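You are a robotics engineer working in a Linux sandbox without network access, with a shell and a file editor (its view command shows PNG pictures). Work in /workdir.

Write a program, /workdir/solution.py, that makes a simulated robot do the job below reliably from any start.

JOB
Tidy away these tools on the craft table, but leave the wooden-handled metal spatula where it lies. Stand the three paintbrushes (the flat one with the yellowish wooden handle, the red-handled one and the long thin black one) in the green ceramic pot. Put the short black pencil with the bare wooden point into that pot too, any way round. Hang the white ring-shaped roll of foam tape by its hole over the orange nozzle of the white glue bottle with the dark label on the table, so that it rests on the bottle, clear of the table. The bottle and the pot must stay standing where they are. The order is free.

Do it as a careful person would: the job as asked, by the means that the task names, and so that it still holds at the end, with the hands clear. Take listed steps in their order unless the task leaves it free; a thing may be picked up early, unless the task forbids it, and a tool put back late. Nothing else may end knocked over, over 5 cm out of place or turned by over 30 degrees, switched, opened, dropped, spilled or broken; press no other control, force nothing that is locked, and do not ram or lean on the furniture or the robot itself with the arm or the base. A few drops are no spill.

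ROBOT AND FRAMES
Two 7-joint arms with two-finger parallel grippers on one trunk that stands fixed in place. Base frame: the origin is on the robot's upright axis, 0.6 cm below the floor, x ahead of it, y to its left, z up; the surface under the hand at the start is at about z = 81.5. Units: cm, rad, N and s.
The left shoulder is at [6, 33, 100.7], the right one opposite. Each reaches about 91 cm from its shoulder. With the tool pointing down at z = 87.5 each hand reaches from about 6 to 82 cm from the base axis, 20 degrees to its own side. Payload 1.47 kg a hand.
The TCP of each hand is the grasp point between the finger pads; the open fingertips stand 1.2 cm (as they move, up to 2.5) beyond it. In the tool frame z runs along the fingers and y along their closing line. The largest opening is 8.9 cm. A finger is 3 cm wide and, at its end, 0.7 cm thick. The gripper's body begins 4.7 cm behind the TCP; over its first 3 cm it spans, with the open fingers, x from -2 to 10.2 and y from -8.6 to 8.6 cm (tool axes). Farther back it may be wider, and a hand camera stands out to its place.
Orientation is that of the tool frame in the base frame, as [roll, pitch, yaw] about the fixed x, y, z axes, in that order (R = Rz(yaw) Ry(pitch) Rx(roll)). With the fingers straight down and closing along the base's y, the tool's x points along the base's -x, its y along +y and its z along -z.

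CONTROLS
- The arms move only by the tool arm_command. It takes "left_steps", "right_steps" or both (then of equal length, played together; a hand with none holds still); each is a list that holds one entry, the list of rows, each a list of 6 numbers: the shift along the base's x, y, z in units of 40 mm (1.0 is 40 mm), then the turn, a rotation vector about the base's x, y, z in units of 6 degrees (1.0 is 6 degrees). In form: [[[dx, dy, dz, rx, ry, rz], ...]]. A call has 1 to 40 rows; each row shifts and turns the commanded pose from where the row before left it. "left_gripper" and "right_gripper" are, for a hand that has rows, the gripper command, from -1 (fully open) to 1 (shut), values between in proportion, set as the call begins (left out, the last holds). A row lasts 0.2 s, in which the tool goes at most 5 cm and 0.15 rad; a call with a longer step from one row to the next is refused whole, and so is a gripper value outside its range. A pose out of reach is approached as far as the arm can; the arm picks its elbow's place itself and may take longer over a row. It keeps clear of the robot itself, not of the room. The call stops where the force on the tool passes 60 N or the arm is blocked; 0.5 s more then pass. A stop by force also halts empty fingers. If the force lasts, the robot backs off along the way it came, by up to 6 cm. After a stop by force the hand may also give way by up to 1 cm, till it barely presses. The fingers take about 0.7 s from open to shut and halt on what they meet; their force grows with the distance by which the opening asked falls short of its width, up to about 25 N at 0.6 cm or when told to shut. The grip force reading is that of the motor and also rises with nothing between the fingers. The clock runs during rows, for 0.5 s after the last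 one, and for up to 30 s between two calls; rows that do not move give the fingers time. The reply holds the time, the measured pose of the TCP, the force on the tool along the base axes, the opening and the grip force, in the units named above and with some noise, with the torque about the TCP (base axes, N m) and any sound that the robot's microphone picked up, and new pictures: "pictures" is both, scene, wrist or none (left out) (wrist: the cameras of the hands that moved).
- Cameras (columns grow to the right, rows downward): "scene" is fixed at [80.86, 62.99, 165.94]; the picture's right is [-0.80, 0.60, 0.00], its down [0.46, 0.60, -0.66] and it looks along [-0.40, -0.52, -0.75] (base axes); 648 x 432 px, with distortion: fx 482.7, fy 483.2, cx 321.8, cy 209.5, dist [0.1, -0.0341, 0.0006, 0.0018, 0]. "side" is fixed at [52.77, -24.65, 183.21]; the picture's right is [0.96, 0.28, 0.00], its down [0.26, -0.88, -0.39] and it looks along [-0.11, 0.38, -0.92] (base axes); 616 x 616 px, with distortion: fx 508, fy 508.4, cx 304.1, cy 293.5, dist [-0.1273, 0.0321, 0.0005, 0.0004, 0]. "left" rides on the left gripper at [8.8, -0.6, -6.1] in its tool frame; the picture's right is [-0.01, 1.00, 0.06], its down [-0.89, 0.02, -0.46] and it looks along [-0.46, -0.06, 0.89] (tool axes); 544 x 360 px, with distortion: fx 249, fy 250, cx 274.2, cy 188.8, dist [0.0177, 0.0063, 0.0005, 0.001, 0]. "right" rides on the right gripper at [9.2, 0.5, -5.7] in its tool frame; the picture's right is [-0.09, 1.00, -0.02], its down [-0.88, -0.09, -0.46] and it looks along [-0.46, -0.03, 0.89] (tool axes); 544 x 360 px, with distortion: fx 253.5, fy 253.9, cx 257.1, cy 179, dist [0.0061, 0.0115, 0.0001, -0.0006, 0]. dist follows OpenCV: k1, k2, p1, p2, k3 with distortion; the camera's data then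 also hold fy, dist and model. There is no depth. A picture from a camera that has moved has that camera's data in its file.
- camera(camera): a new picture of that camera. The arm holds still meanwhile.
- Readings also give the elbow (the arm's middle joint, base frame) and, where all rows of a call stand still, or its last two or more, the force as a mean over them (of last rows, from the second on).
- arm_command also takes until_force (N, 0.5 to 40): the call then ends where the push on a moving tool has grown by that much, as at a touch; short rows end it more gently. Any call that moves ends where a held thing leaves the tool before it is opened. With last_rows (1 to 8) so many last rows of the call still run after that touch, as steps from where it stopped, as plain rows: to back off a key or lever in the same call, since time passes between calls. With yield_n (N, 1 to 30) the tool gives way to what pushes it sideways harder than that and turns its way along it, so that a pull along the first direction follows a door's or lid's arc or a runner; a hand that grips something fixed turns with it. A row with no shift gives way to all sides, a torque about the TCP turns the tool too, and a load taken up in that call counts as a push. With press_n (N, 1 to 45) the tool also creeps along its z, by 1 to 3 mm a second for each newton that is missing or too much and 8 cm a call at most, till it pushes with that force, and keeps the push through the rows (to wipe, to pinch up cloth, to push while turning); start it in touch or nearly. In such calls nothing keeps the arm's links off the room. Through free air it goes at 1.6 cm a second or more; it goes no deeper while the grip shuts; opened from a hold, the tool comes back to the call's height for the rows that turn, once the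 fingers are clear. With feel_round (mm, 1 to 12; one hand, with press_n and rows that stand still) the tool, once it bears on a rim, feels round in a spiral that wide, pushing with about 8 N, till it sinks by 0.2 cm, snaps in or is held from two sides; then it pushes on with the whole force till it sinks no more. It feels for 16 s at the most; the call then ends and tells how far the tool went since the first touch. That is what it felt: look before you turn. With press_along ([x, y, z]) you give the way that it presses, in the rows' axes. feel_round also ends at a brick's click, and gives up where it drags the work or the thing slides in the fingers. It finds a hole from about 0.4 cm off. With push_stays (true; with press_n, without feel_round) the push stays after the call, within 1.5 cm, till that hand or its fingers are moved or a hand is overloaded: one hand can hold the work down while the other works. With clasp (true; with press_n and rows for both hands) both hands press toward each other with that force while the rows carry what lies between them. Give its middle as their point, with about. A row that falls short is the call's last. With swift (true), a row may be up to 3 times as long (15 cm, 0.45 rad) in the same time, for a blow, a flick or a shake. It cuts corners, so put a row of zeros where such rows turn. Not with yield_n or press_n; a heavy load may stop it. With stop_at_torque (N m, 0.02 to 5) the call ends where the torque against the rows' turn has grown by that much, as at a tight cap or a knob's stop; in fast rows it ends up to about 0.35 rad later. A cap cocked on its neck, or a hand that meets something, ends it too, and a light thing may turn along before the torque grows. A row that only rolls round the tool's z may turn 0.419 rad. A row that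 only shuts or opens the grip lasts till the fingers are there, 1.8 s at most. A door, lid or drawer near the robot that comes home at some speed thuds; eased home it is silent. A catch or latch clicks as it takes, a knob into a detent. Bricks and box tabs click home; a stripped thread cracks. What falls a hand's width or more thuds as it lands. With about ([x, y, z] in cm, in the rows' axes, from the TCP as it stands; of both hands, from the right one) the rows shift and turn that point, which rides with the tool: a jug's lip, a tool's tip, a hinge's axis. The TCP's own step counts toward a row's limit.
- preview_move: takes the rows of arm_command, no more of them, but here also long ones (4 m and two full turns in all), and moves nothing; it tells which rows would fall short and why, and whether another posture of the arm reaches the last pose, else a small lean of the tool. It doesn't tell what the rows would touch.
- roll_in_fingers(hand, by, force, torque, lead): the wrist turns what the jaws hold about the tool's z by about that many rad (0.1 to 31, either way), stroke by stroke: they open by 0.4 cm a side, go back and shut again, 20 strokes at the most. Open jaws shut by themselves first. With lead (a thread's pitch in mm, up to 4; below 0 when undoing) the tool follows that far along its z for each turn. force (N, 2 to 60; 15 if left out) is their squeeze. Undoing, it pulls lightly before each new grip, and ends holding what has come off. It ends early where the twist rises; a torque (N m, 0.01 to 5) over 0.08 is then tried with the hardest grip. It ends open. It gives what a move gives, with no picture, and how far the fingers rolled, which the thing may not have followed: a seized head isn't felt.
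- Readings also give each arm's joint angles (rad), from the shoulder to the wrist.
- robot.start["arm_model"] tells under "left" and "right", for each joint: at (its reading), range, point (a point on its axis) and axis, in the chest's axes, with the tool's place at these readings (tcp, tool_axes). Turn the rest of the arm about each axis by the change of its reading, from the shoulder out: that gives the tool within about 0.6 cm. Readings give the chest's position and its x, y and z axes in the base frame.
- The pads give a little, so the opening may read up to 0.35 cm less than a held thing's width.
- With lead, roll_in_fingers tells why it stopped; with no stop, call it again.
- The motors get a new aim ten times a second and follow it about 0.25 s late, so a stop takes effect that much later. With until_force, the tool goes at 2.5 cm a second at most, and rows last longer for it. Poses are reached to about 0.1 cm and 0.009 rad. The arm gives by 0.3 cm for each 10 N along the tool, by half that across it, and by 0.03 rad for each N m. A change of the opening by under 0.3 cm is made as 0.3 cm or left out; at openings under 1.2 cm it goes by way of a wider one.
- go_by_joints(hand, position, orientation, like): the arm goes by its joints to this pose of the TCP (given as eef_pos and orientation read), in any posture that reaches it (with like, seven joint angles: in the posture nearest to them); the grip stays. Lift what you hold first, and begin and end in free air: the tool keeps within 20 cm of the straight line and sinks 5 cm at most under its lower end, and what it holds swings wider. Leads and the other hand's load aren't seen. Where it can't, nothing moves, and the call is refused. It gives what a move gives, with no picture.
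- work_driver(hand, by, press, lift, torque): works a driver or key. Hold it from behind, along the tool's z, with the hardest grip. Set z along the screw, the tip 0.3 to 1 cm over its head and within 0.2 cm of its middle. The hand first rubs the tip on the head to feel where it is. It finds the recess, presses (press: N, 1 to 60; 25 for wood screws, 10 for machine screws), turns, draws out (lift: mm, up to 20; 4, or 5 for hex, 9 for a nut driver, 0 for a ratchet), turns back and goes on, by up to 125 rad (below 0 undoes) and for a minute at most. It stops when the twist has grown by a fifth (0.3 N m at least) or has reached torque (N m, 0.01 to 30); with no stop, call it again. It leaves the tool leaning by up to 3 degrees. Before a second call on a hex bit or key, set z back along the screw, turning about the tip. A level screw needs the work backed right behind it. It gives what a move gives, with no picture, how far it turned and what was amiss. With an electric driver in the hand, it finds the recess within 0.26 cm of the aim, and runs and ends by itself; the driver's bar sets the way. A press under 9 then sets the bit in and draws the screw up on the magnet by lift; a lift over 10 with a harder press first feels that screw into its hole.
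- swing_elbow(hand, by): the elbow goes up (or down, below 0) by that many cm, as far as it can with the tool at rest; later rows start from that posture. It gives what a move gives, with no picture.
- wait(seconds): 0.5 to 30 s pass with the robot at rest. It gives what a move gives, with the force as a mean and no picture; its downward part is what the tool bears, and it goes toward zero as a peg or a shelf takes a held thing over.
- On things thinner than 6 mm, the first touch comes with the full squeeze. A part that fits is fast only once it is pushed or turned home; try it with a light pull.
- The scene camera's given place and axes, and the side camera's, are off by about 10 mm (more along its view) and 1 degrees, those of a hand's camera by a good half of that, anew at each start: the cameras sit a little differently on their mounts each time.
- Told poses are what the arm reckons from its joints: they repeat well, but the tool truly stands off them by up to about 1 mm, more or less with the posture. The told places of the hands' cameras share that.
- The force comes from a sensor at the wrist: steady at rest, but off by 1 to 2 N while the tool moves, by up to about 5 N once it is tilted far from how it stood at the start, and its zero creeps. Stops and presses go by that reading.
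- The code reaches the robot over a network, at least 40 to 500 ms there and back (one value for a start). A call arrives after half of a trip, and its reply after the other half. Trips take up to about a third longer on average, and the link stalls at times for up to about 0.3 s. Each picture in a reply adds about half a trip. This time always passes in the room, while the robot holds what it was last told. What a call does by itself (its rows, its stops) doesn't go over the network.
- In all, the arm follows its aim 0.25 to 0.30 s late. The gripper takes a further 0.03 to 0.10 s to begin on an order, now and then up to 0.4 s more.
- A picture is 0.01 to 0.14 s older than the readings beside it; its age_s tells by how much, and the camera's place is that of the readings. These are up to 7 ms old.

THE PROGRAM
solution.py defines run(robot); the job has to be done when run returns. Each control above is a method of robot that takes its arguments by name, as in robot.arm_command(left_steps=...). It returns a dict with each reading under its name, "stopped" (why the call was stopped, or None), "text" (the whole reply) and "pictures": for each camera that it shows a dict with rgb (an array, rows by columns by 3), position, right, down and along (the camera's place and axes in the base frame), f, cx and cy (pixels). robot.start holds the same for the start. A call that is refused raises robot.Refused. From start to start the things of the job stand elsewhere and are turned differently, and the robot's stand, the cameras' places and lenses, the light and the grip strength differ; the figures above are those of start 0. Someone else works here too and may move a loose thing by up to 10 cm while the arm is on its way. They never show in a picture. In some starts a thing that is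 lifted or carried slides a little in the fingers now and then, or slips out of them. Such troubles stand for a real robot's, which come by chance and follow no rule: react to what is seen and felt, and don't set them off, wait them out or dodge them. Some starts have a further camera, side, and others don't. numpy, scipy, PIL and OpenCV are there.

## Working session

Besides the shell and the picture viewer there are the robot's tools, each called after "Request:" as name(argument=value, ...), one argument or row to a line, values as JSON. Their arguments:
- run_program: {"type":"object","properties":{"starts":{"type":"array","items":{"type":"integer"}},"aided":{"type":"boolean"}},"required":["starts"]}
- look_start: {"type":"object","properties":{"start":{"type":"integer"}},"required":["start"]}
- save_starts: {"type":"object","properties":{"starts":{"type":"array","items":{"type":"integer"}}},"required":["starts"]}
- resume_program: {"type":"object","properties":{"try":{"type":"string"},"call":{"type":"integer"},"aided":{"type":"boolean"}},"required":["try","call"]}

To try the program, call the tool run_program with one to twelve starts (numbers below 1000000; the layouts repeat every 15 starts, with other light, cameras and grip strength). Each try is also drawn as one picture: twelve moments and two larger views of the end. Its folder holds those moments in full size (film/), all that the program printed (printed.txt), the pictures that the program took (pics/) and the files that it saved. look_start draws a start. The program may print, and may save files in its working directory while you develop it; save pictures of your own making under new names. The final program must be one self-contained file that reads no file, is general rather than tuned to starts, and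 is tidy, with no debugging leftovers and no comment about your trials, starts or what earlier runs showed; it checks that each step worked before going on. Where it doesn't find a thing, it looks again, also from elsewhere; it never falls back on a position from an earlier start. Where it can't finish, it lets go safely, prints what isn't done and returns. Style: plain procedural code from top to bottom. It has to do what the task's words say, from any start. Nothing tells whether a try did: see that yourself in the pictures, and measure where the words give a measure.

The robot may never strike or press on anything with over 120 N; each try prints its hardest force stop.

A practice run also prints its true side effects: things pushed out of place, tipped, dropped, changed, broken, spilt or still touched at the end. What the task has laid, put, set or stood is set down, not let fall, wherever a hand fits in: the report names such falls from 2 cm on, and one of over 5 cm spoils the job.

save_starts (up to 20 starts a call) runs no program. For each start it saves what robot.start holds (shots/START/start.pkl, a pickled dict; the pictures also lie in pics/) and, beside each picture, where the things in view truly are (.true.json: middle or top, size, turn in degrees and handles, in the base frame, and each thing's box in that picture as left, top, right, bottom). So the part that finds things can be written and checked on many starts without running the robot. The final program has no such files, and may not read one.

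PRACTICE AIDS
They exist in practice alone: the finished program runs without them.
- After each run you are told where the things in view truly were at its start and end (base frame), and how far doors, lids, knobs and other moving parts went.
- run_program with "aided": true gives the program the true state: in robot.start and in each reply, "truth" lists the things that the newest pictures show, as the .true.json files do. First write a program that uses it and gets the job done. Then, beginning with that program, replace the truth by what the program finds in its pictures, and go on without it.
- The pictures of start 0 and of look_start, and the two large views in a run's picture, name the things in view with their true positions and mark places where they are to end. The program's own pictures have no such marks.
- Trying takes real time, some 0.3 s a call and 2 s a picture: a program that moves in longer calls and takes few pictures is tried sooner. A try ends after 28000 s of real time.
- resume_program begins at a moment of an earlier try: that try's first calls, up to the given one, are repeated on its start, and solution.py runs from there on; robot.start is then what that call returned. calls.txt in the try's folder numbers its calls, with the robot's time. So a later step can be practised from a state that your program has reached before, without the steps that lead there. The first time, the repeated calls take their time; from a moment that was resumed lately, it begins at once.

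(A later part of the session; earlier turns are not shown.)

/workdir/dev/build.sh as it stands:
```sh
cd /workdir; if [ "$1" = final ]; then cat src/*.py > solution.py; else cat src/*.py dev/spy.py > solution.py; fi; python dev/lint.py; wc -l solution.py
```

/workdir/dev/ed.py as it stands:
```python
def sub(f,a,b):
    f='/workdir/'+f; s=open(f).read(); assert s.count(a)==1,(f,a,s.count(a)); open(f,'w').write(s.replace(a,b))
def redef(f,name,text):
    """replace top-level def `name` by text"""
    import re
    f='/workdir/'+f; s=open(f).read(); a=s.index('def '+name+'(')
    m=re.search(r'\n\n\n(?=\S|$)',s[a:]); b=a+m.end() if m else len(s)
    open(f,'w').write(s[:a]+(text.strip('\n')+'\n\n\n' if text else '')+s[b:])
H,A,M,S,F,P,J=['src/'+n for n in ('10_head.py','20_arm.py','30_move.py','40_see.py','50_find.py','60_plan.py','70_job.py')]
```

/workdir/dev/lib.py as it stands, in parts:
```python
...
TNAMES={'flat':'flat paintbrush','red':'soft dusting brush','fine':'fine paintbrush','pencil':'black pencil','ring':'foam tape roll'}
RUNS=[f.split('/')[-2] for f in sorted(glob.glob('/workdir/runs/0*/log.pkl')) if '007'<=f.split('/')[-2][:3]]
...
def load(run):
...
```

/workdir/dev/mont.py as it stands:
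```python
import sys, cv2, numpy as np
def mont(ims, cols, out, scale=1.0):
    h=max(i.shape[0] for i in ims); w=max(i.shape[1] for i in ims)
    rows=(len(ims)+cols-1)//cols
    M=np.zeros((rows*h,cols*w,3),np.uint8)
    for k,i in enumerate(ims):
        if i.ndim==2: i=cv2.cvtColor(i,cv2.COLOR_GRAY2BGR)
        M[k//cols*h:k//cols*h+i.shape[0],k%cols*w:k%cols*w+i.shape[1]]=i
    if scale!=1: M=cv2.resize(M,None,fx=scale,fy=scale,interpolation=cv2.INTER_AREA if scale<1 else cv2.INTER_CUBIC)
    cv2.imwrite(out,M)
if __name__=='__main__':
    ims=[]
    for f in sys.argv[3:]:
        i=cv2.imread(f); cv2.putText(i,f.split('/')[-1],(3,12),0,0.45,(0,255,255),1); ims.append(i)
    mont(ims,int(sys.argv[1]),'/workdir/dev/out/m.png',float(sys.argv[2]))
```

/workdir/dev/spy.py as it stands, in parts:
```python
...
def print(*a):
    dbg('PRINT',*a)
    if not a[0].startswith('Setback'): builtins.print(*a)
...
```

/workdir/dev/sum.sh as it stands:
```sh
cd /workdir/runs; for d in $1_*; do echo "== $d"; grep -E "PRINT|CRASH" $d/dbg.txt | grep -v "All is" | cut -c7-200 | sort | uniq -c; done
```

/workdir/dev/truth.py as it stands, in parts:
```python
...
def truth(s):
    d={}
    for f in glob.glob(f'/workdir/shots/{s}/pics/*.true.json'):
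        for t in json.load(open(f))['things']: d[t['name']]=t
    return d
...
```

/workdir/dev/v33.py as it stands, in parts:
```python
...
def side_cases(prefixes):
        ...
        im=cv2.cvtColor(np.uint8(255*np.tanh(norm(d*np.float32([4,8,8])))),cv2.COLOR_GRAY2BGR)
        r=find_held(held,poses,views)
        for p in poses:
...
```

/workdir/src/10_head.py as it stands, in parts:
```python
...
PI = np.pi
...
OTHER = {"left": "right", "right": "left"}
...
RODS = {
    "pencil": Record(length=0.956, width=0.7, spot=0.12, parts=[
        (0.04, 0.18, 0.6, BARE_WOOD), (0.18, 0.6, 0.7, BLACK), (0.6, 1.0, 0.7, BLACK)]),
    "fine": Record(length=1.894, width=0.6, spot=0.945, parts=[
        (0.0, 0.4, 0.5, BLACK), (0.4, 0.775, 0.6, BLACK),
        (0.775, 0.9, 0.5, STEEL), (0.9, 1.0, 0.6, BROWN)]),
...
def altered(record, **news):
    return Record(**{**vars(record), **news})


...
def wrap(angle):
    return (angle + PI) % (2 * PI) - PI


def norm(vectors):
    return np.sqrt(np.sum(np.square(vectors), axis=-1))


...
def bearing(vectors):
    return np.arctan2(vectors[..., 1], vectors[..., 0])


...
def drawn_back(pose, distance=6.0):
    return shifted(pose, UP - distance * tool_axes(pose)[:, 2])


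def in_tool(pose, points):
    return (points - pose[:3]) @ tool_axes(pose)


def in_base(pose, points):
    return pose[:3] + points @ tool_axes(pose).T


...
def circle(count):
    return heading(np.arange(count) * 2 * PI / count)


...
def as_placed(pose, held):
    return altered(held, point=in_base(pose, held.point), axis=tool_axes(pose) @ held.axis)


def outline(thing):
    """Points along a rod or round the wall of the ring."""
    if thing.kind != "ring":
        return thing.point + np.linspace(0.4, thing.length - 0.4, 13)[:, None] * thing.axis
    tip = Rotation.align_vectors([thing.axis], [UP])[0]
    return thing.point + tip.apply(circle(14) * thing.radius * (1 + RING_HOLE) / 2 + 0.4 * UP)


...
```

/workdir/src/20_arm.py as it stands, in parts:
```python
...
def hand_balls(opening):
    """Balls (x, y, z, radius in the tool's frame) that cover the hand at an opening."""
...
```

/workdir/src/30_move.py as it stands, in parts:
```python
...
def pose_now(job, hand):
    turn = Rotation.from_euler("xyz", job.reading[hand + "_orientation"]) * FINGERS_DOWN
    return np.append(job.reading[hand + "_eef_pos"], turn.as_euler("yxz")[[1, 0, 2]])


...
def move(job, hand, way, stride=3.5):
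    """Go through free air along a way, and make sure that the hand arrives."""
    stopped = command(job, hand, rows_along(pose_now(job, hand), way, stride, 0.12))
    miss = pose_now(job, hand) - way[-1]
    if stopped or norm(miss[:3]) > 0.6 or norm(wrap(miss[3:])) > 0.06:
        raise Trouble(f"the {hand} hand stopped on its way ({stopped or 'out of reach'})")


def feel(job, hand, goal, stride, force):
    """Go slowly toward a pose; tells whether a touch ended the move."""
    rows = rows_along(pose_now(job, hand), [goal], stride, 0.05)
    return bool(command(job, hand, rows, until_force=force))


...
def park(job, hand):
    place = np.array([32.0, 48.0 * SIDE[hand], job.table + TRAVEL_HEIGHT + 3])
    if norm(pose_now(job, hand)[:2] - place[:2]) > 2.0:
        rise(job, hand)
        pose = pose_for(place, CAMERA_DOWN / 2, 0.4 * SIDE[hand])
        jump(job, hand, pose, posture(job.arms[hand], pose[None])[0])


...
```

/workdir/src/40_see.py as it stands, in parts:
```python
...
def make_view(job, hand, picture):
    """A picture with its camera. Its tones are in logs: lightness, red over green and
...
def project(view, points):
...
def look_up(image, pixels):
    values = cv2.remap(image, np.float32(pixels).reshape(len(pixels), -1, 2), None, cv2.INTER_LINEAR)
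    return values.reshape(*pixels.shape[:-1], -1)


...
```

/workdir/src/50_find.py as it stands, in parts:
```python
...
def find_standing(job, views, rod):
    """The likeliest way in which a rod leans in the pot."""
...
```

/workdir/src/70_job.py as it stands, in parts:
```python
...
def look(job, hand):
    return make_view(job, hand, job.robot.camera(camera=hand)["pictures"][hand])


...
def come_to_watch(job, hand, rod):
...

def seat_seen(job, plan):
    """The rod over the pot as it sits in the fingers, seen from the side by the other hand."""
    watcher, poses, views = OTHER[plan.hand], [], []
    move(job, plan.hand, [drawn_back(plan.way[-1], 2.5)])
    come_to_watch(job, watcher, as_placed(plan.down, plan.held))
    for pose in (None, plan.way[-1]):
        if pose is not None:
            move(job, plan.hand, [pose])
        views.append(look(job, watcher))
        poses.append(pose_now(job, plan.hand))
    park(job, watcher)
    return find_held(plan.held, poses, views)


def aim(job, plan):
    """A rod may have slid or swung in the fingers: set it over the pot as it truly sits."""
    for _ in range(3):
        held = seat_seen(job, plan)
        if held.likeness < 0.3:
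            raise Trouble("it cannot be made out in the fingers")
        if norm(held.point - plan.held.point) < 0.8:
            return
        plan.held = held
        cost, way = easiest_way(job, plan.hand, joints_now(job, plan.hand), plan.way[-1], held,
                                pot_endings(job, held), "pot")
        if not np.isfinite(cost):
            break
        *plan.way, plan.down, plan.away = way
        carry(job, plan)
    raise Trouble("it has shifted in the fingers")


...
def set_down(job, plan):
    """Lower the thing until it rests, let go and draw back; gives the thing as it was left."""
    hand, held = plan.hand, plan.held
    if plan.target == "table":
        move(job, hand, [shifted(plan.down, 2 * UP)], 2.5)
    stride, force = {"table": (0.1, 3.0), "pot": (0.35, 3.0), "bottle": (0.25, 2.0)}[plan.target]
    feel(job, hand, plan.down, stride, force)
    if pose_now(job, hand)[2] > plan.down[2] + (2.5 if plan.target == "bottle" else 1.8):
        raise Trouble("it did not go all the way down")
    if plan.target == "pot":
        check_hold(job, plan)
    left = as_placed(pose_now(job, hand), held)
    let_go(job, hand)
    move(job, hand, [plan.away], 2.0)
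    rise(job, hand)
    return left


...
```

View /workdir/dev/out/m.png

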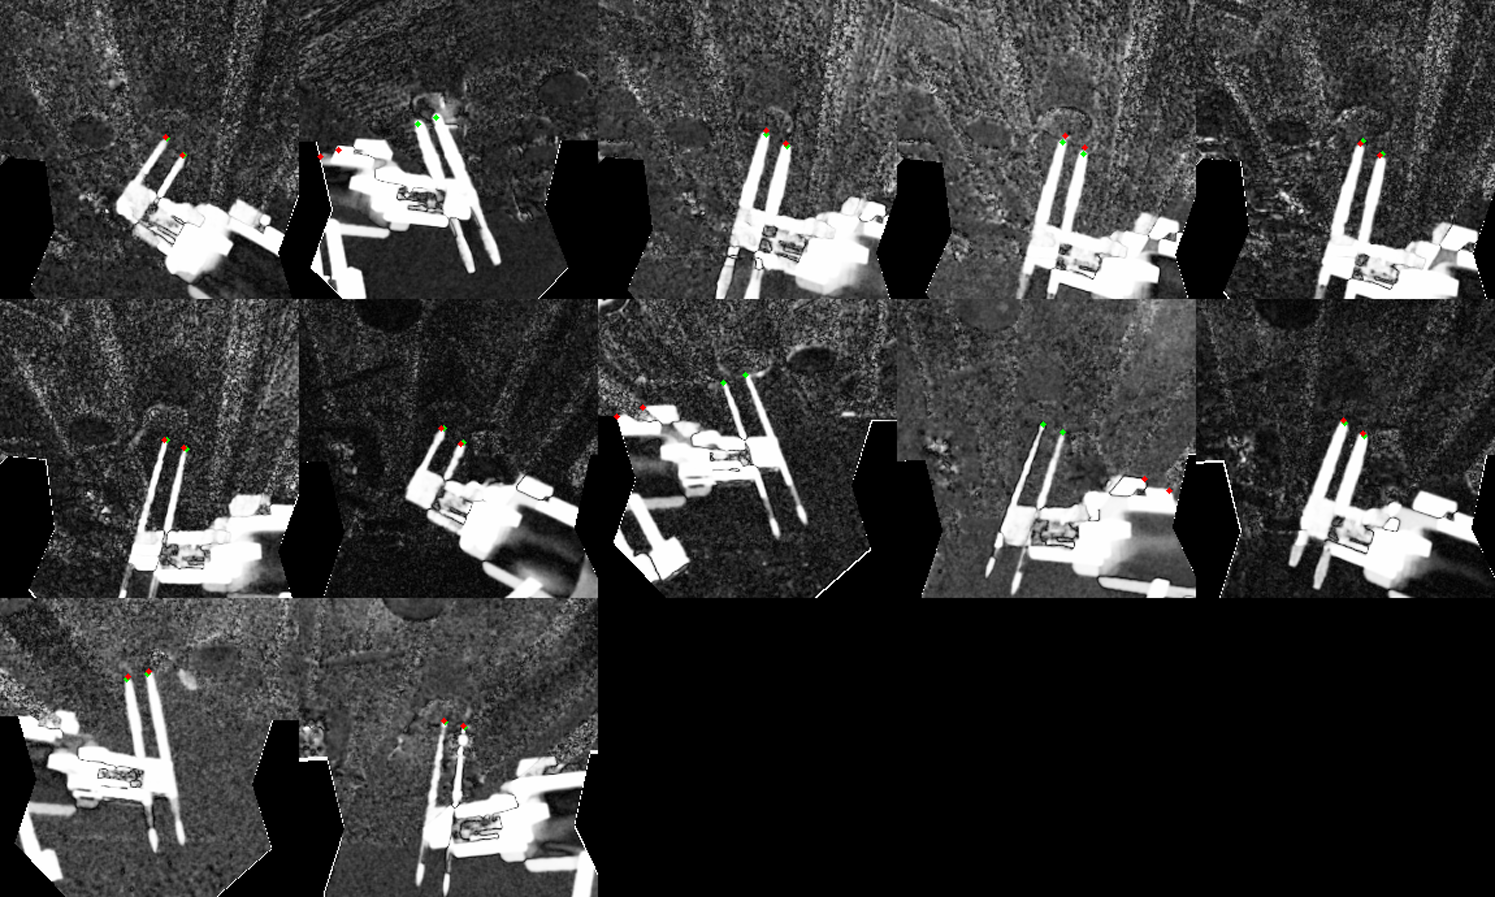

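```bash
cd /workdir/dev && python3 - <<'E'
from ed import *
redef(F,'find_held','''def change_beside_hand(poses, views, opening):
    """Above zero where two views from one place differ; about zero on the hand that they show."""
    change = (views[0].tones - views[1].tones)[..., :3] * np.float32([3, 6, 6])
    change = 2 * np.tanh(norm(change - np.median(change, axis=(0, 1)))) - 1
    for pose, ball in itertools.product(poses, hand_balls(opening)):
        place = in_base(pose, ball[:3])
        size = (ball[3] + 0.5) * views[0].lens[0, 0] / norm(place - views[0].place)
        cv2.circle(change, np.int32(project(views[0], place)), int(size), -0.1, cv2.FILLED)
    return change


def find_held(held, poses, views):
    """How a rod sits in the fingers, from two side views between which the hand has stepped."""
    change = change_beside_hand(poses, views, held.width)
    free_length = ([0.0, 0.0, 2.0] - held.point) @ held.axis
    turns, shifts = np.mgrid[-1.2:1.21:0.015, -0.6:0.61:0.15].reshape(2, -1)
    axes = Rotation.from_rotvec(turns[:, None] * [0.0, 1.0, 0.0]).apply(held.axis)
    roots = held.point + free_length * held.axis + shifts[:, None] * np.cross(axes, [0.0, 1.0, 0.0])
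    lines = roots[:, None] - np.arange(2.0, free_length + 4.0, 0.2)[:, None] * axes[:, None]
    shown = np.array([look_up(change, project(views[0], in_base(pose, lines)))[..., 0] for pose in poses])
    lengths = 0.1 * np.cumsum(shown.sum(axis=0), axis=1) - 0.3 * np.abs(shifts)[:, None]
    best, end = np.unravel_index(lengths.argmax(), lengths.shape)
    return altered(held, point=lines[best, end] + 0.2 * axes[best], axis=axes[best],
                   likeness=lengths.max() / (free_length - 2.0))
''')
E
cat > v34.py <<'E'
from v33 import *
for run,held,poses,views in side_cases(sys.argv[1:]):
    t=time.time(); r=find_held(held,poses,views); T=views[1].truth.get(TNAMES[held.kind])
    print(run[9:],held.kind,round(r.likeness,2),r.point-held.point,round(np.degrees(np.cross(held.axis,r.axis)[1])),T and outline(r).mean(0)-in_tool(poses[1],np.array(T['centre'])),round(time.time()-t,1))
E
python3 v34.py 026
```

```text
120 pencil 0.74 [0.57 0.   0.12] 1 [ 0.49 -0.05 -0.02] 0.0
120 red 0.95 [-0.53  0.    0.01] -2 [-0.48 -0.01  0.16] 0.0
120 red 0.93 [-0.12  0.    0.2 ] 3 [-0.22  0.01 -0.31] 0.1
120 flat 0.96 [-0.32 -0.    0.19] 1 [-0.24 -0.02 -0.05] 0.1
120 flat 0.87 [0.7  0.   0.15] 0 [-0.27  0.05  0.1 ] 0.1
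120 fine 0.87 [0.24 0.   0.26] 1 [ 0.25 -0.02  0.02] 0.1
154 pencil 0.69 [0.58 0.   0.23] 2 [0.46 0.02 0.  ] 0.0
154 fine 0.82 [ 0.15 -0.    0.19] 1 [ 0.19 -0.1  -0.1 ] 0.1
154 fine 0.72 [ 0.29 -0.    0.23] 0 [0.26 0.12 0.11] 0.1
154 red 0.93 [-0.09  0.    0.18] 1 [-0.2   0.   -0.05] 0.1
154 flat 0.9 [-0.09  0.    0.17] 1 [-0.12 -0.09 -0.18] 0.1
154 fine 0.71 [ 0.11 -0.    0.18] 0 [ 0.05 -0.01 -0.03] 0.1
```

```bash
cd /workdir/dev && python3 - <<'E'
from ed import *
redef(J,'seat_seen','''def seat_seen(job, plan):
    """The rod over the pot as it sits in the fingers, seen from the side by the other hand."""
    hand, watcher = plan.hand, OTHER[plan.hand]
    move(job, hand, [drawn_back(plan.way[-1], 2.5)])
    come_to_watch(job, watcher, as_placed(plan.down, plan.held))
    before, view = pose_now(job, hand), look(job, watcher)
    move(job, hand, [plan.way[-1]])
    return find_held(plan.held, [before, pose_now(job, hand)], [view, look(job, watcher)])
''')
sub(J,'''        if norm(held.point - plan.held.point) < 0.8:
''','''        slide = held.point - plan.held.point
        if norm(slide) < 1.1 and norm(np.cross(slide, held.axis)) < 0.7:
''')
sub(J,'''    feel(job, hand, plan.down, stride, force)
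''','''    feel(job, hand, plan.down, stride, force)
    park(job, OTHER[hand])
''')
E
cat v17.py; cd .. && sh dev/build.sh
```

```text
from lib import *
def after_cases(run):
    L=pickle.load(open(f'/workdir/runs/{run}/log.pkl','rb')); st=None
    for i,e in enumerate(L):
        if 'state' in e: st=e['state']
        if e['tag'].endswith('after') and not L[i-1]['tag'].endswith('after') and 'ring' not in e['tag']:
            job,t,p=pickle.loads(st); vs=[]
            for f in L[i:i+2]:
                (h,pic),=f['pictures'].items(); job.reading=f['reading']; vs.append(make_view(job,h,{**pic,'rgb':cv2.imdecode(pic['rgb'],1)}))
            yield job,t,p,vs
if __name__=='__main__':
  ims=[]
  for run in [r for r in RUNS if r[:3] in('016','019')]:
    for job,t,p,vs in after_cases(run):
        if t.kind!='fine': continue
        s=find_standing(job,vs,t)
        if s.likeness<0.34:
            for v in vs:
                c=project(v,job.pot.top+3*UP+2*s.axis*[1,1,0]); M=np.float32([[2,0,150-2*c[0]],[0,2,150-2*c[1]]]); im=cv2.warpAffine(v.rgb[...,::-1],M,(300,300),flags=cv2.INTER_CUBIC)
                for q in project(v,outline(s))[::3]: cv2.circle(im,tuple(int(x) for x in 2*(q-c)+150),1,(0,255,255),-1)
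                ims.append(im)
  mont(ims,4,'out/m.png',1)
1536 solution.py
```

Request:
run_program(
  starts=[154,121,159,160,161,162,163,164],
  aided=true,
)

```text
start 154: the program ran to its end; ended at 625 s after 322 calls; force stops 0; side effects: none; picture: runs/027_start154/film.png
truly, at the start (base frame, cm): paste spatula middle [72.7, -0.8, 75.7], turned -152.0 degrees; flat paintbrush middle [59.2, -30.4, 75.4], turned -82.0 degrees; brush pot middle [55.5, -4.8, 79.6], turned -22.0 degrees; soft dusting brush middle [37.4, -19.1, 75.5], turned -22.0 degrees; fine paintbrush middle [70.7, 4.9, 75.3], turned 18.0 degrees; black pencil middle [36.7, 8.8, 75.3], turned -172.0 degrees; foam tape roll middle [37.5, -2.8, 75.4], turned -179.0 degrees; glue bottle middle [46.3, 13.0, 83.0], turned 4.0 degrees; small sorting dish middle [62.7, -16.7, 76.2], turned -82.0 degrees
truly, at the end (base frame, cm): paste spatula middle [72.7, -0.8, 75.7], turned -152.0 degrees; flat paintbrush middle [57.4, -6.4, 83.9], turned 2.0 degrees; brush pot middle [55.5, -4.8, 79.6], turned -22.0 degrees; soft dusting brush middle [55.9, -3.7, 83.0], turned 85.0 degrees; fine paintbrush middle [55.7, -2.7, 83.1], turned 52.0 degrees; black pencil middle [55.4, -4.5, 78.9], turned -180.0 degrees; foam tape roll middle [46.5, 13.0, 85.3], turned -173.0 degrees; glue bottle middle [46.3, 13.0, 83.0], turned 4.0 degrees
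All is put away.

start 121: the program ran to its end; ended at 486 s after 265 calls; force stops 0; side effects: none; picture: runs/027_start121/film.png
truly, at the start (base frame, cm): paste spatula middle [79.8, -0.8, 84.9], turned -153.0 degrees; flat paintbrush middle [38.5, -24.8, 84.6], turned 79.0 degrees; brush pot middle [38.9, 4.4, 89.2], turned 42.0 degrees; soft dusting brush middle [64.4, -32.8, 84.7], turned 87.0 degrees; fine paintbrush middle [77.9, 5.5, 84.5], turned 16.0 degrees; black pencil middle [61.9, -7.9, 84.5], turned 96.0 degrees; foam tape roll middle [53.0, -2.6, 84.6], turned 151.0 degrees; glue bottle middle [62.1, 10.0, 93.4], turned -74.0 degrees
truly, at the end (base frame, cm): paste spatula middle [79.8, -0.8, 84.9], turned -153.0 degrees; flat paintbrush middle [39.6, 6.6, 93.6], turned 59.0 degrees; brush pot middle [39.0, 4.3, 89.2], turned 43.0 degrees; soft dusting brush middle [39.9, 5.2, 93.3], turned 98.0 degrees; fine paintbrush middle [38.7, 5.5, 93.5], turned 100.0 degrees; black pencil middle [38.9, 5.0, 88.6], turned 177.0 degrees; foam tape roll middle [62.4, 10.1, 96.0], turned 152.0 degrees; glue bottle middle [62.1, 10.0, 93.4], turned -74.0 degrees
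All is put away.

start 159: the program ran to its end; ended at 431 s after 245 calls; force stops 0; side effects: none; picture: runs/027_start159/film.png
truly, at the start (base frame, cm): paste spatula middle [76.6, 2.9, 81.1], turned -152.0 degrees; flat paintbrush middle [61.6, -23.5, 80.7], turned -101.0 degrees; brush pot middle [58.9, 6.9, 85.2], turned 152.0 degrees; soft dusting brush middle [31.0, -33.5, 80.8], turned 54.0 degrees; fine paintbrush middle [74.5, 8.9, 80.6], turned 17.0 degrees; black pencil middle [36.6, 0.0, 80.6], turned 156.0 degrees; foam tape roll middle [42.0, 13.4, 80.7], turned -74.0 degrees; glue bottle middle [53.3, 15.3, 88.6], turned -31.0 degrees
truly, at the end (base frame, cm): paste spatula middle [76.6, 2.9, 81.1], turned -152.0 degrees; flat paintbrush middle [60.4, 8.8, 89.4], turned 27.0 degrees; brush pot middle [58.9, 6.9, 85.2], turned 152.0 degrees; soft dusting brush middle [60.9, 6.9, 88.7], turned 40.0 degrees; fine paintbrush middle [60.7, 7.8, 88.8], turned 36.0 degrees; black pencil middle [58.6, 7.2, 84.4], turned -139.0 degrees; foam tape roll middle [53.3, 15.1, 91.0], turned -24.0 degrees; glue bottle middle [53.3, 15.2, 88.6], turned -31.0 degrees
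All is put away.

start 160: the program ran to its end; ended at 542 s after 269 calls; force stops 0; side effects: none; picture: runs/027_start160/film.png
truly, at the start (base frame, cm): paste spatula middle [76.0, 9.5, 73.7], turned -146.0 degrees; flat paintbrush middle [46.9, -21.3, 73.5], turned -156.0 degrees; brush pot middle [54.8, -1.6, 77.5], turned 25.0 degrees; soft dusting brush middle [64.6, -18.9, 73.5], turned 117.0 degrees; fine paintbrush middle [73.5, 14.9, 73.3], turned 24.0 degrees; black pencil middle [40.3, -10.5, 73.4], turned 35.0 degrees; foam tape roll middle [41.1, 1.7, 73.4], turned -82.0 degrees; glue bottle middle [58.5, 18.4, 81.2], turned 178.0 degrees; clear wrapper middle [67.5, 16.6, 73.5], its own corners [[64.3, 16.9, 73.0], [65.1, 14.6, 73.0], [70.6, 17.0, 73.0], [70.2, 18.4, 73.1]], 73% lying open; small sorting dish middle [72.1, -2.0, 74.3], turned -45.0 degrees
truly, at the end (base frame, cm): paste spatula middle [76.0, 9.5, 73.7], turned -146.0 degrees; flat paintbrush middle [54.9, 0.3, 81.9], turned 42.0 degrees; brush pot middle [54.8, -1.6, 77.5], turned 26.0 degrees; soft dusting brush middle [55.6, -0.3, 80.6], turned 66.0 degrees; fine paintbrush middle [56.4, -3.1, 81.1], turned -6.0 degrees; black pencil middle [55.2, -1.0, 76.9], turned 139.0 degrees; foam tape roll middle [58.7, 18.5, 83.5], turned -74.0 degrees; glue bottle middle [58.6, 18.4, 81.2], turned 178.0 degrees
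All is put away.

start 161: the program ran to its end; ended at 505 s after 267 calls; force stops 0; side effects: none; picture: runs/027_start161/film.png
truly, at the start (base frame, cm): paste spatula middle [79.2, 1.7, 83.6], turned -151.0 degrees; flat paintbrush middle [63.2, -29.3, 83.3], turned -96.0 degrees; brush pot middle [43.8, -2.3, 87.9], turned -18.0 degrees; soft dusting brush middle [52.8, -25.9, 83.4], turned 34.0 degrees; fine paintbrush middle [77.0, 7.8, 83.2], turned 18.0 degrees; black pencil middle [40.2, -24.2, 83.2], turned 77.0 degrees; foam tape roll middle [52.2, 11.3, 83.3], turned 49.0 degrees; glue bottle middle [58.0, 21.8, 91.8], turned 123.0 degrees
truly, at the end (base frame, cm): paste spatula middle [79.2, 1.7, 83.6], turned -151.0 degrees; flat paintbrush middle [45.9, -3.9, 92.6], turned 1.0 degrees; brush pot middle [43.8, -2.2, 87.9], turned -18.0 degrees; soft dusting brush middle [43.6, -0.6, 91.4], turned 95.0 degrees; fine paintbrush middle [44.6, -4.2, 92.2], turned -23.0 degrees; black pencil middle [43.8, -1.7, 87.2], turned 163.0 degrees; foam tape roll middle [57.9, 21.8, 94.3], turned 54.0 degrees; glue bottle middle [58.0, 21.8, 91.8], turned 123.0 degrees
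All is put away.

start 162: the program ran to its end; ended at 673 s after 321 calls; force stops 0; side effects: none; picture: runs/027_start162/film.png
truly, at the start (base frame, cm): paste spatula middle [77.7, 4.6, 74.8], turned -153.0 degrees; flat paintbrush middle [61.9, -23.8, 74.6], turned -95.0 degrees; brush pot middle [44.1, -4.3, 78.6], turned 97.0 degrees; soft dusting brush middle [40.7, -18.5, 74.6], turned 6.0 degrees; fine paintbrush middle [75.9, 10.2, 74.4], turned 17.0 degrees; black pencil middle [40.6, -30.5, 74.5], turned -32.0 degrees; foam tape roll middle [56.3, 1.2, 74.5], turned -102.0 degrees; glue bottle middle [62.7, 19.6, 81.9], turned 74.0 degrees
truly, at the end (base frame, cm): paste spatula middle [77.7, 4.6, 74.8], turned -153.0 degrees; flat paintbrush middle [45.9, -2.9, 82.7], turned 2.0 degrees; brush pot middle [44.1, -4.3, 78.6], turned 97.0 degrees; soft dusting brush middle [45.6, -4.0, 81.7], turned -4.0 degrees; fine paintbrush middle [43.2, -2.5, 82.0], turned 89.0 degrees; black pencil middle [43.9, -4.7, 78.0], turned 172.0 degrees; foam tape roll middle [62.7, 19.6, 84.2], turned -101.0 degrees; glue bottle middle [62.7, 19.6, 81.9], turned 74.0 degrees
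All is put away.

start 163: the program ran to its end; ended at 575 s after 286 calls; force stops 0; side effects: none; picture: runs/027_start163/film.png
truly, at the start (base frame, cm): paste spatula middle [77.4, 4.2, 74.6], turned -150.0 degrees; flat paintbrush middle [66.1, -22.8, 74.3], turned -76.0 degrees; brush pot middle [38.5, -4.0, 78.4], turned 168.0 degrees; soft dusting brush middle [50.9, -21.5, 74.4], turned -39.0 degrees; fine paintbrush middle [75.3, 9.6, 74.2], turned 20.0 degrees; black pencil middle [47.1, -2.4, 74.2], turned -19.0 degrees; foam tape roll middle [49.8, 16.0, 74.3], turned 31.0 degrees; glue bottle middle [54.7, 34.9, 82.1], turned 180.0 degrees
truly, at the end (base frame, cm): paste spatula middle [77.4, 4.2, 74.6], turned -150.0 degrees; flat paintbrush middle [39.1, -6.3, 82.6], turned -38.0 degrees; brush pot middle [38.5, -4.0, 78.4], turned 168.0 degrees; soft dusting brush middle [39.5, -5.3, 81.5], turned -33.0 degrees; fine paintbrush middle [40.7, -4.2, 81.9], turned -38.0 degrees; black pencil middle [38.6, -4.1, 77.7], turned -88.0 degrees; foam tape roll middle [54.8, 35.0, 84.4], turned 61.0 degrees; glue bottle middle [54.7, 34.9, 82.1], turned 180.0 degrees
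All is put away.

start 164: the program ran to its end; ended at 517 s after 268 calls; force stops 0; side effects: none; picture: runs/027_start164/film.png
truly, at the start (base frame, cm): paste spatula middle [71.3, 11.8, 73.3], turned -144.0 degrees; flat paintbrush middle [61.0, -17.7, 73.1], turned -87.0 degrees; brush pot middle [50.0, -2.2, 77.0], turned 103.0 degrees; soft dusting brush middle [47.1, -26.8, 73.2], turned 139.0 degrees; fine paintbrush middle [68.8, 16.9, 72.9], turned 25.0 degrees; black pencil middle [51.7, -16.1, 73.0], turned -18.0 degrees; foam tape roll middle [44.9, 12.3, 73.0], turned 108.0 degrees; glue bottle middle [55.0, 18.7, 80.5], turned 59.0 degrees; sponge middle [70.9, -23.8, 74.1]; small sorting dish middle [64.4, -2.1, 73.8], turned -115.0 degrees
truly, at the end (base frame, cm): paste spatula middle [71.3, 11.8, 73.3], turned -144.0 degrees; flat paintbrush middle [52.1, -1.9, 80.8], turned -12.0 degrees; brush pot middle [50.1, -2.1, 77.0], turned 103.0 degrees; soft dusting brush middle [49.5, -0.7, 80.1], turned 90.0 degrees; fine paintbrush middle [50.6, -4.4, 80.7], turned -32.0 degrees; black pencil middle [50.8, -2.5, 76.5], turned -111.0 degrees; foam tape roll middle [55.1, 18.7, 82.7], turned 140.0 degrees; glue bottle middle [55.0, 18.7, 80.5], turned 59.0 degrees; fox card middle [56.0, 45.5, 72.7], turned 133.0 degrees
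All is put away.
```

```bash
cd /workdir && sh dev/sum.sh 027; grep -hE "SEAT|CRASH" runs/027*/dbg.txt
```

```text
== 027_start121
== 027_start154
      1 Setback with the foam tape: a finger met something above the table.
      1 Setback with the thin black brush: it slipped out of the fingers.
== 027_start159
== 027_start160
== 027_start161
== 027_start162
      1 Setback with the thin black brush: it slipped out of the fingers.
== 027_start163
== 027_start164
  SEAT pencil 0.73 tip [0.25 0.   0.18] turn 1.72 err [ 0.17 -0.09 -0.13]
  SEAT flat 0.87 tip [-0.45 -0.    0.  ] turn 0.0 err [-0.46  0.    0.01]
  SEAT fine 0.82 tip [ 0.15 -0.    0.3 ] turn 0.0 err [ 0.2  -0.08  0.35]
  SEAT red 0.89 tip [0.14 0.   0.08] turn -1.72 err [-0.08 -0.13  0.46]
  SEAT pencil 0.72 tip [ 0.36 -0.    0.15] turn 0.0 err [0.33 0.   0.04]
  SEAT fine 0.65 tip [ 0.33 -0.    0.24] turn -0.86 err [0.23 0.01 0.11]
  SEAT red 0.94 tip [-0.6  -0.    0.15] turn -1.72 err [-0.53  0.01  0.49]
  SEAT flat 0.9 tip [-0.19 -0.    0.  ] turn 0.0 err [-0.21 -0.02 -0.11]
  SEAT pencil 0.59 tip [0.53 0.   0.3 ] turn 0.0 err [ 0.31 -0.1   0.18]
  SEAT fine 0.61 tip [ 0.14 -0.    0.19] turn 0.0 err [ 0.06 -0.07  0.08]
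  SEAT flat 0.88 tip [0.13 0.   0.3 ] turn 0.86 err [ 0.03 -0.03  0.02]
  SEAT red 0.93 tip [ 0.28 -0.    0.1 ] turn 0.86 err [-0.02 -0.03  0.06]
  SEAT pencil 0.68 tip [0.36 0.   0.11] turn 0.86 err [ 0.41 -0.02  0.03]
  SEAT red 0.88 tip [-0.14  0.    0.01] turn 0.86 err [-0.25  0.04 -0.23]
  SEAT flat 0.93 tip [0.18 0.   0.28] turn -0.86 err [ 0.06  0.05 -0.14]
  SEAT fine 0.82 tip [ 0.26 -0.    0.17] turn 0.86 err [ 0.35 -0.09 -0.13]
  SEAT pencil 0.69 tip [ 0.74 -0.    0.13] turn 0.86 err [ 0.65  0.   -0.07]
  SEAT red 0.93 tip [-0.31 -0.   -0.19] turn -0.86 err [-0.55 -0.01 -0.16]
  SEAT flat 0.9 tip [0.09 0.   0.  ] turn 0.0 err [ 0.01  0.05 -0.  ]
  SEAT fine 0.84 tip [0.41 0.   0.43] turn 2.58 err [ 0.41  0.04 -0.2 ]
  SEAT pencil 0.65 tip [-0.35  0.   -0.12] turn 0.0 err [-0.24  0.03 -0.26]
  SEAT red 0.91 tip [-0.42 -0.    0.15] turn 0.0 err [-0.36  0.02 -0.03]
  SEAT flat 0.9 tip [-0.19 -0.    0.2 ] turn 0.0 err [-0.21 -0.09 -0.04]
  SEAT fine 0.77 tip [0.   0.   0.13] turn -0.86 err [0.17 0.02 0.16]
  SEAT pencil 0.36 tip [ 0.69 -0.    0.3 ] turn 0.0 err [0.7  0.09 0.14]
  SEAT red 0.95 tip [-0.22 -0.   -0.17] turn -0.86 err [-0.31 -0.04 -0.15]
  SEAT flat 0.87 tip [ 0.15 -0.    0.08] turn 0.0 err [ 0.33 -0.01 -0.03]
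  SEAT fine 0.5 tip [ 0.15  0.   -0.05] turn -0.86 err [ 0.02  0.   -0.06]
  SEAT pencil 0.6 tip [ 0.39 -0.    0.04] turn -0.86 err [ 0.53 -0.   -0.  ]
  SEAT flat 0.87 tip [-0.12 -0.    0.15] turn 0.86 err [-0.06 -0.09 -0.12]
  SEAT red 0.92 tip [-0.32  0.    0.02] turn 0.86 err [-0.31 -0.05 -0.21]
  SEAT fine 0.8 tip [ 0.25 -0.    0.22] turn 0.0 err [ 0.2  -0.08 -0.  ]
```

```bash
cd /workdir/dev && cat > v35.py <<'E'
from lib import *
def after_cases(run):
    L=pickle.load(open(f'/workdir/runs/{run}/log.pkl','rb')); st=None; TR={}
    for i,e in enumerate(L):
        if 'state' in e: st=e['state']
        if e['tag'].endswith('after') and not L[i-1]['tag'].endswith('after') and 'ring' not in e['tag']:
            job,t,p=pickle.loads(st); vs=[]; TR={}
            for f in L[i:i+3]:
                TR.update({t['name']:t for t in f['truth'] or []})
                (h,pic),=f['pictures'].items(); job.reading=f['reading']; vs.append(make_view(job,h,{**pic,'rgb':cv2.imdecode(pic['rgb'],1)}))
            yield job,t,p,vs,TR
if __name__=='__main__':
  R={}
  for run in [r for r in RUNS if r[:3] in sys.argv[1:]]:
    for job,t,p,vs,TR in after_cases(run):
        for k in RODS:
            rod=Record(kind=k,length=RODS[k].length*(job.pot.top[2]-job.table),width=RODS[k].width)
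            s=find_standing(job,vs,rod); T=TR.get(TNAMES[k])
            inside=k in job.placed or k==t.kind
            if inside and T:
                e=norm(outline(s).mean(0)-T['centre'])+5*abs(wrap(bearing(s.axis)-np.radians(T['yaw'])-PI*(k=='pencil')))*0.5
                R.setdefault((k,'good' if e<1.2 else 'bad', k=='pencil' and ('fine' in job.placed or t.kind=='fine')),[]).append(s.likeness)
            elif not inside: R.setdefault((k,'absent',False),[]).append(s.likeness)
  for k in sorted(R): print(k,len(R[k]),np.percentile(R[k],[0,10,25,50,90,100]))
E
python3 v35.py 023 026 027
```

```text
('fine', 'absent', False) 46 [0.01 0.03 0.05 0.09 0.17 0.23]
('fine', 'bad', False) 9 [0.03 0.05 0.09 0.12 0.34 0.34]
('fine', 'good', False) 18 [0.1  0.31 0.41 0.46 0.57 0.6 ]
('flat', 'absent', False) 33 [0.01 0.03 0.04 0.05 0.16 0.32]
('flat', 'bad', False) 1 [0.48 0.48 0.48 0.48 0.48 0.48]
('flat', 'good', False) 39 [0.07 0.41 0.48 0.55 0.67 0.71]
('pencil', 'bad', False) 23 [0.06 0.2  0.26 0.44 0.69 0.88]
('pencil', 'bad', True) 20 [0.07 0.22 0.3  0.34 0.64 0.71]
('pencil', 'good', False) 23 [0.16 0.25 0.38 0.45 0.68 0.89]
('pencil', 'good', True) 7 [0.17 0.21 0.3  0.39 0.68 0.86]
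('red', 'absent', False) 30 [0.   0.01 0.02 0.04 0.18 0.29]
('red', 'bad', False) 4 [0.08 0.09 0.11 0.13 0.17 0.18]
('red', 'good', False) 39 [0.13 0.37 0.47 0.53 0.64 0.68]
```

```bash
cd /workdir/dev && python3 - <<'E'
from ed import *
sub(J,'if held.likeness < 0.3:','if held.likeness < 0.2:')
E
cd .. && sh dev/build.sh && cat dev/sum.sh
```

```text
1536 solution.py
cd /workdir/runs; for d in $1_*; do echo "== $d"; grep -E "PRINT|CRASH" $d/dbg.txt | grep -v "All is" | cut -c7-200 | sort | uniq -c; done
```

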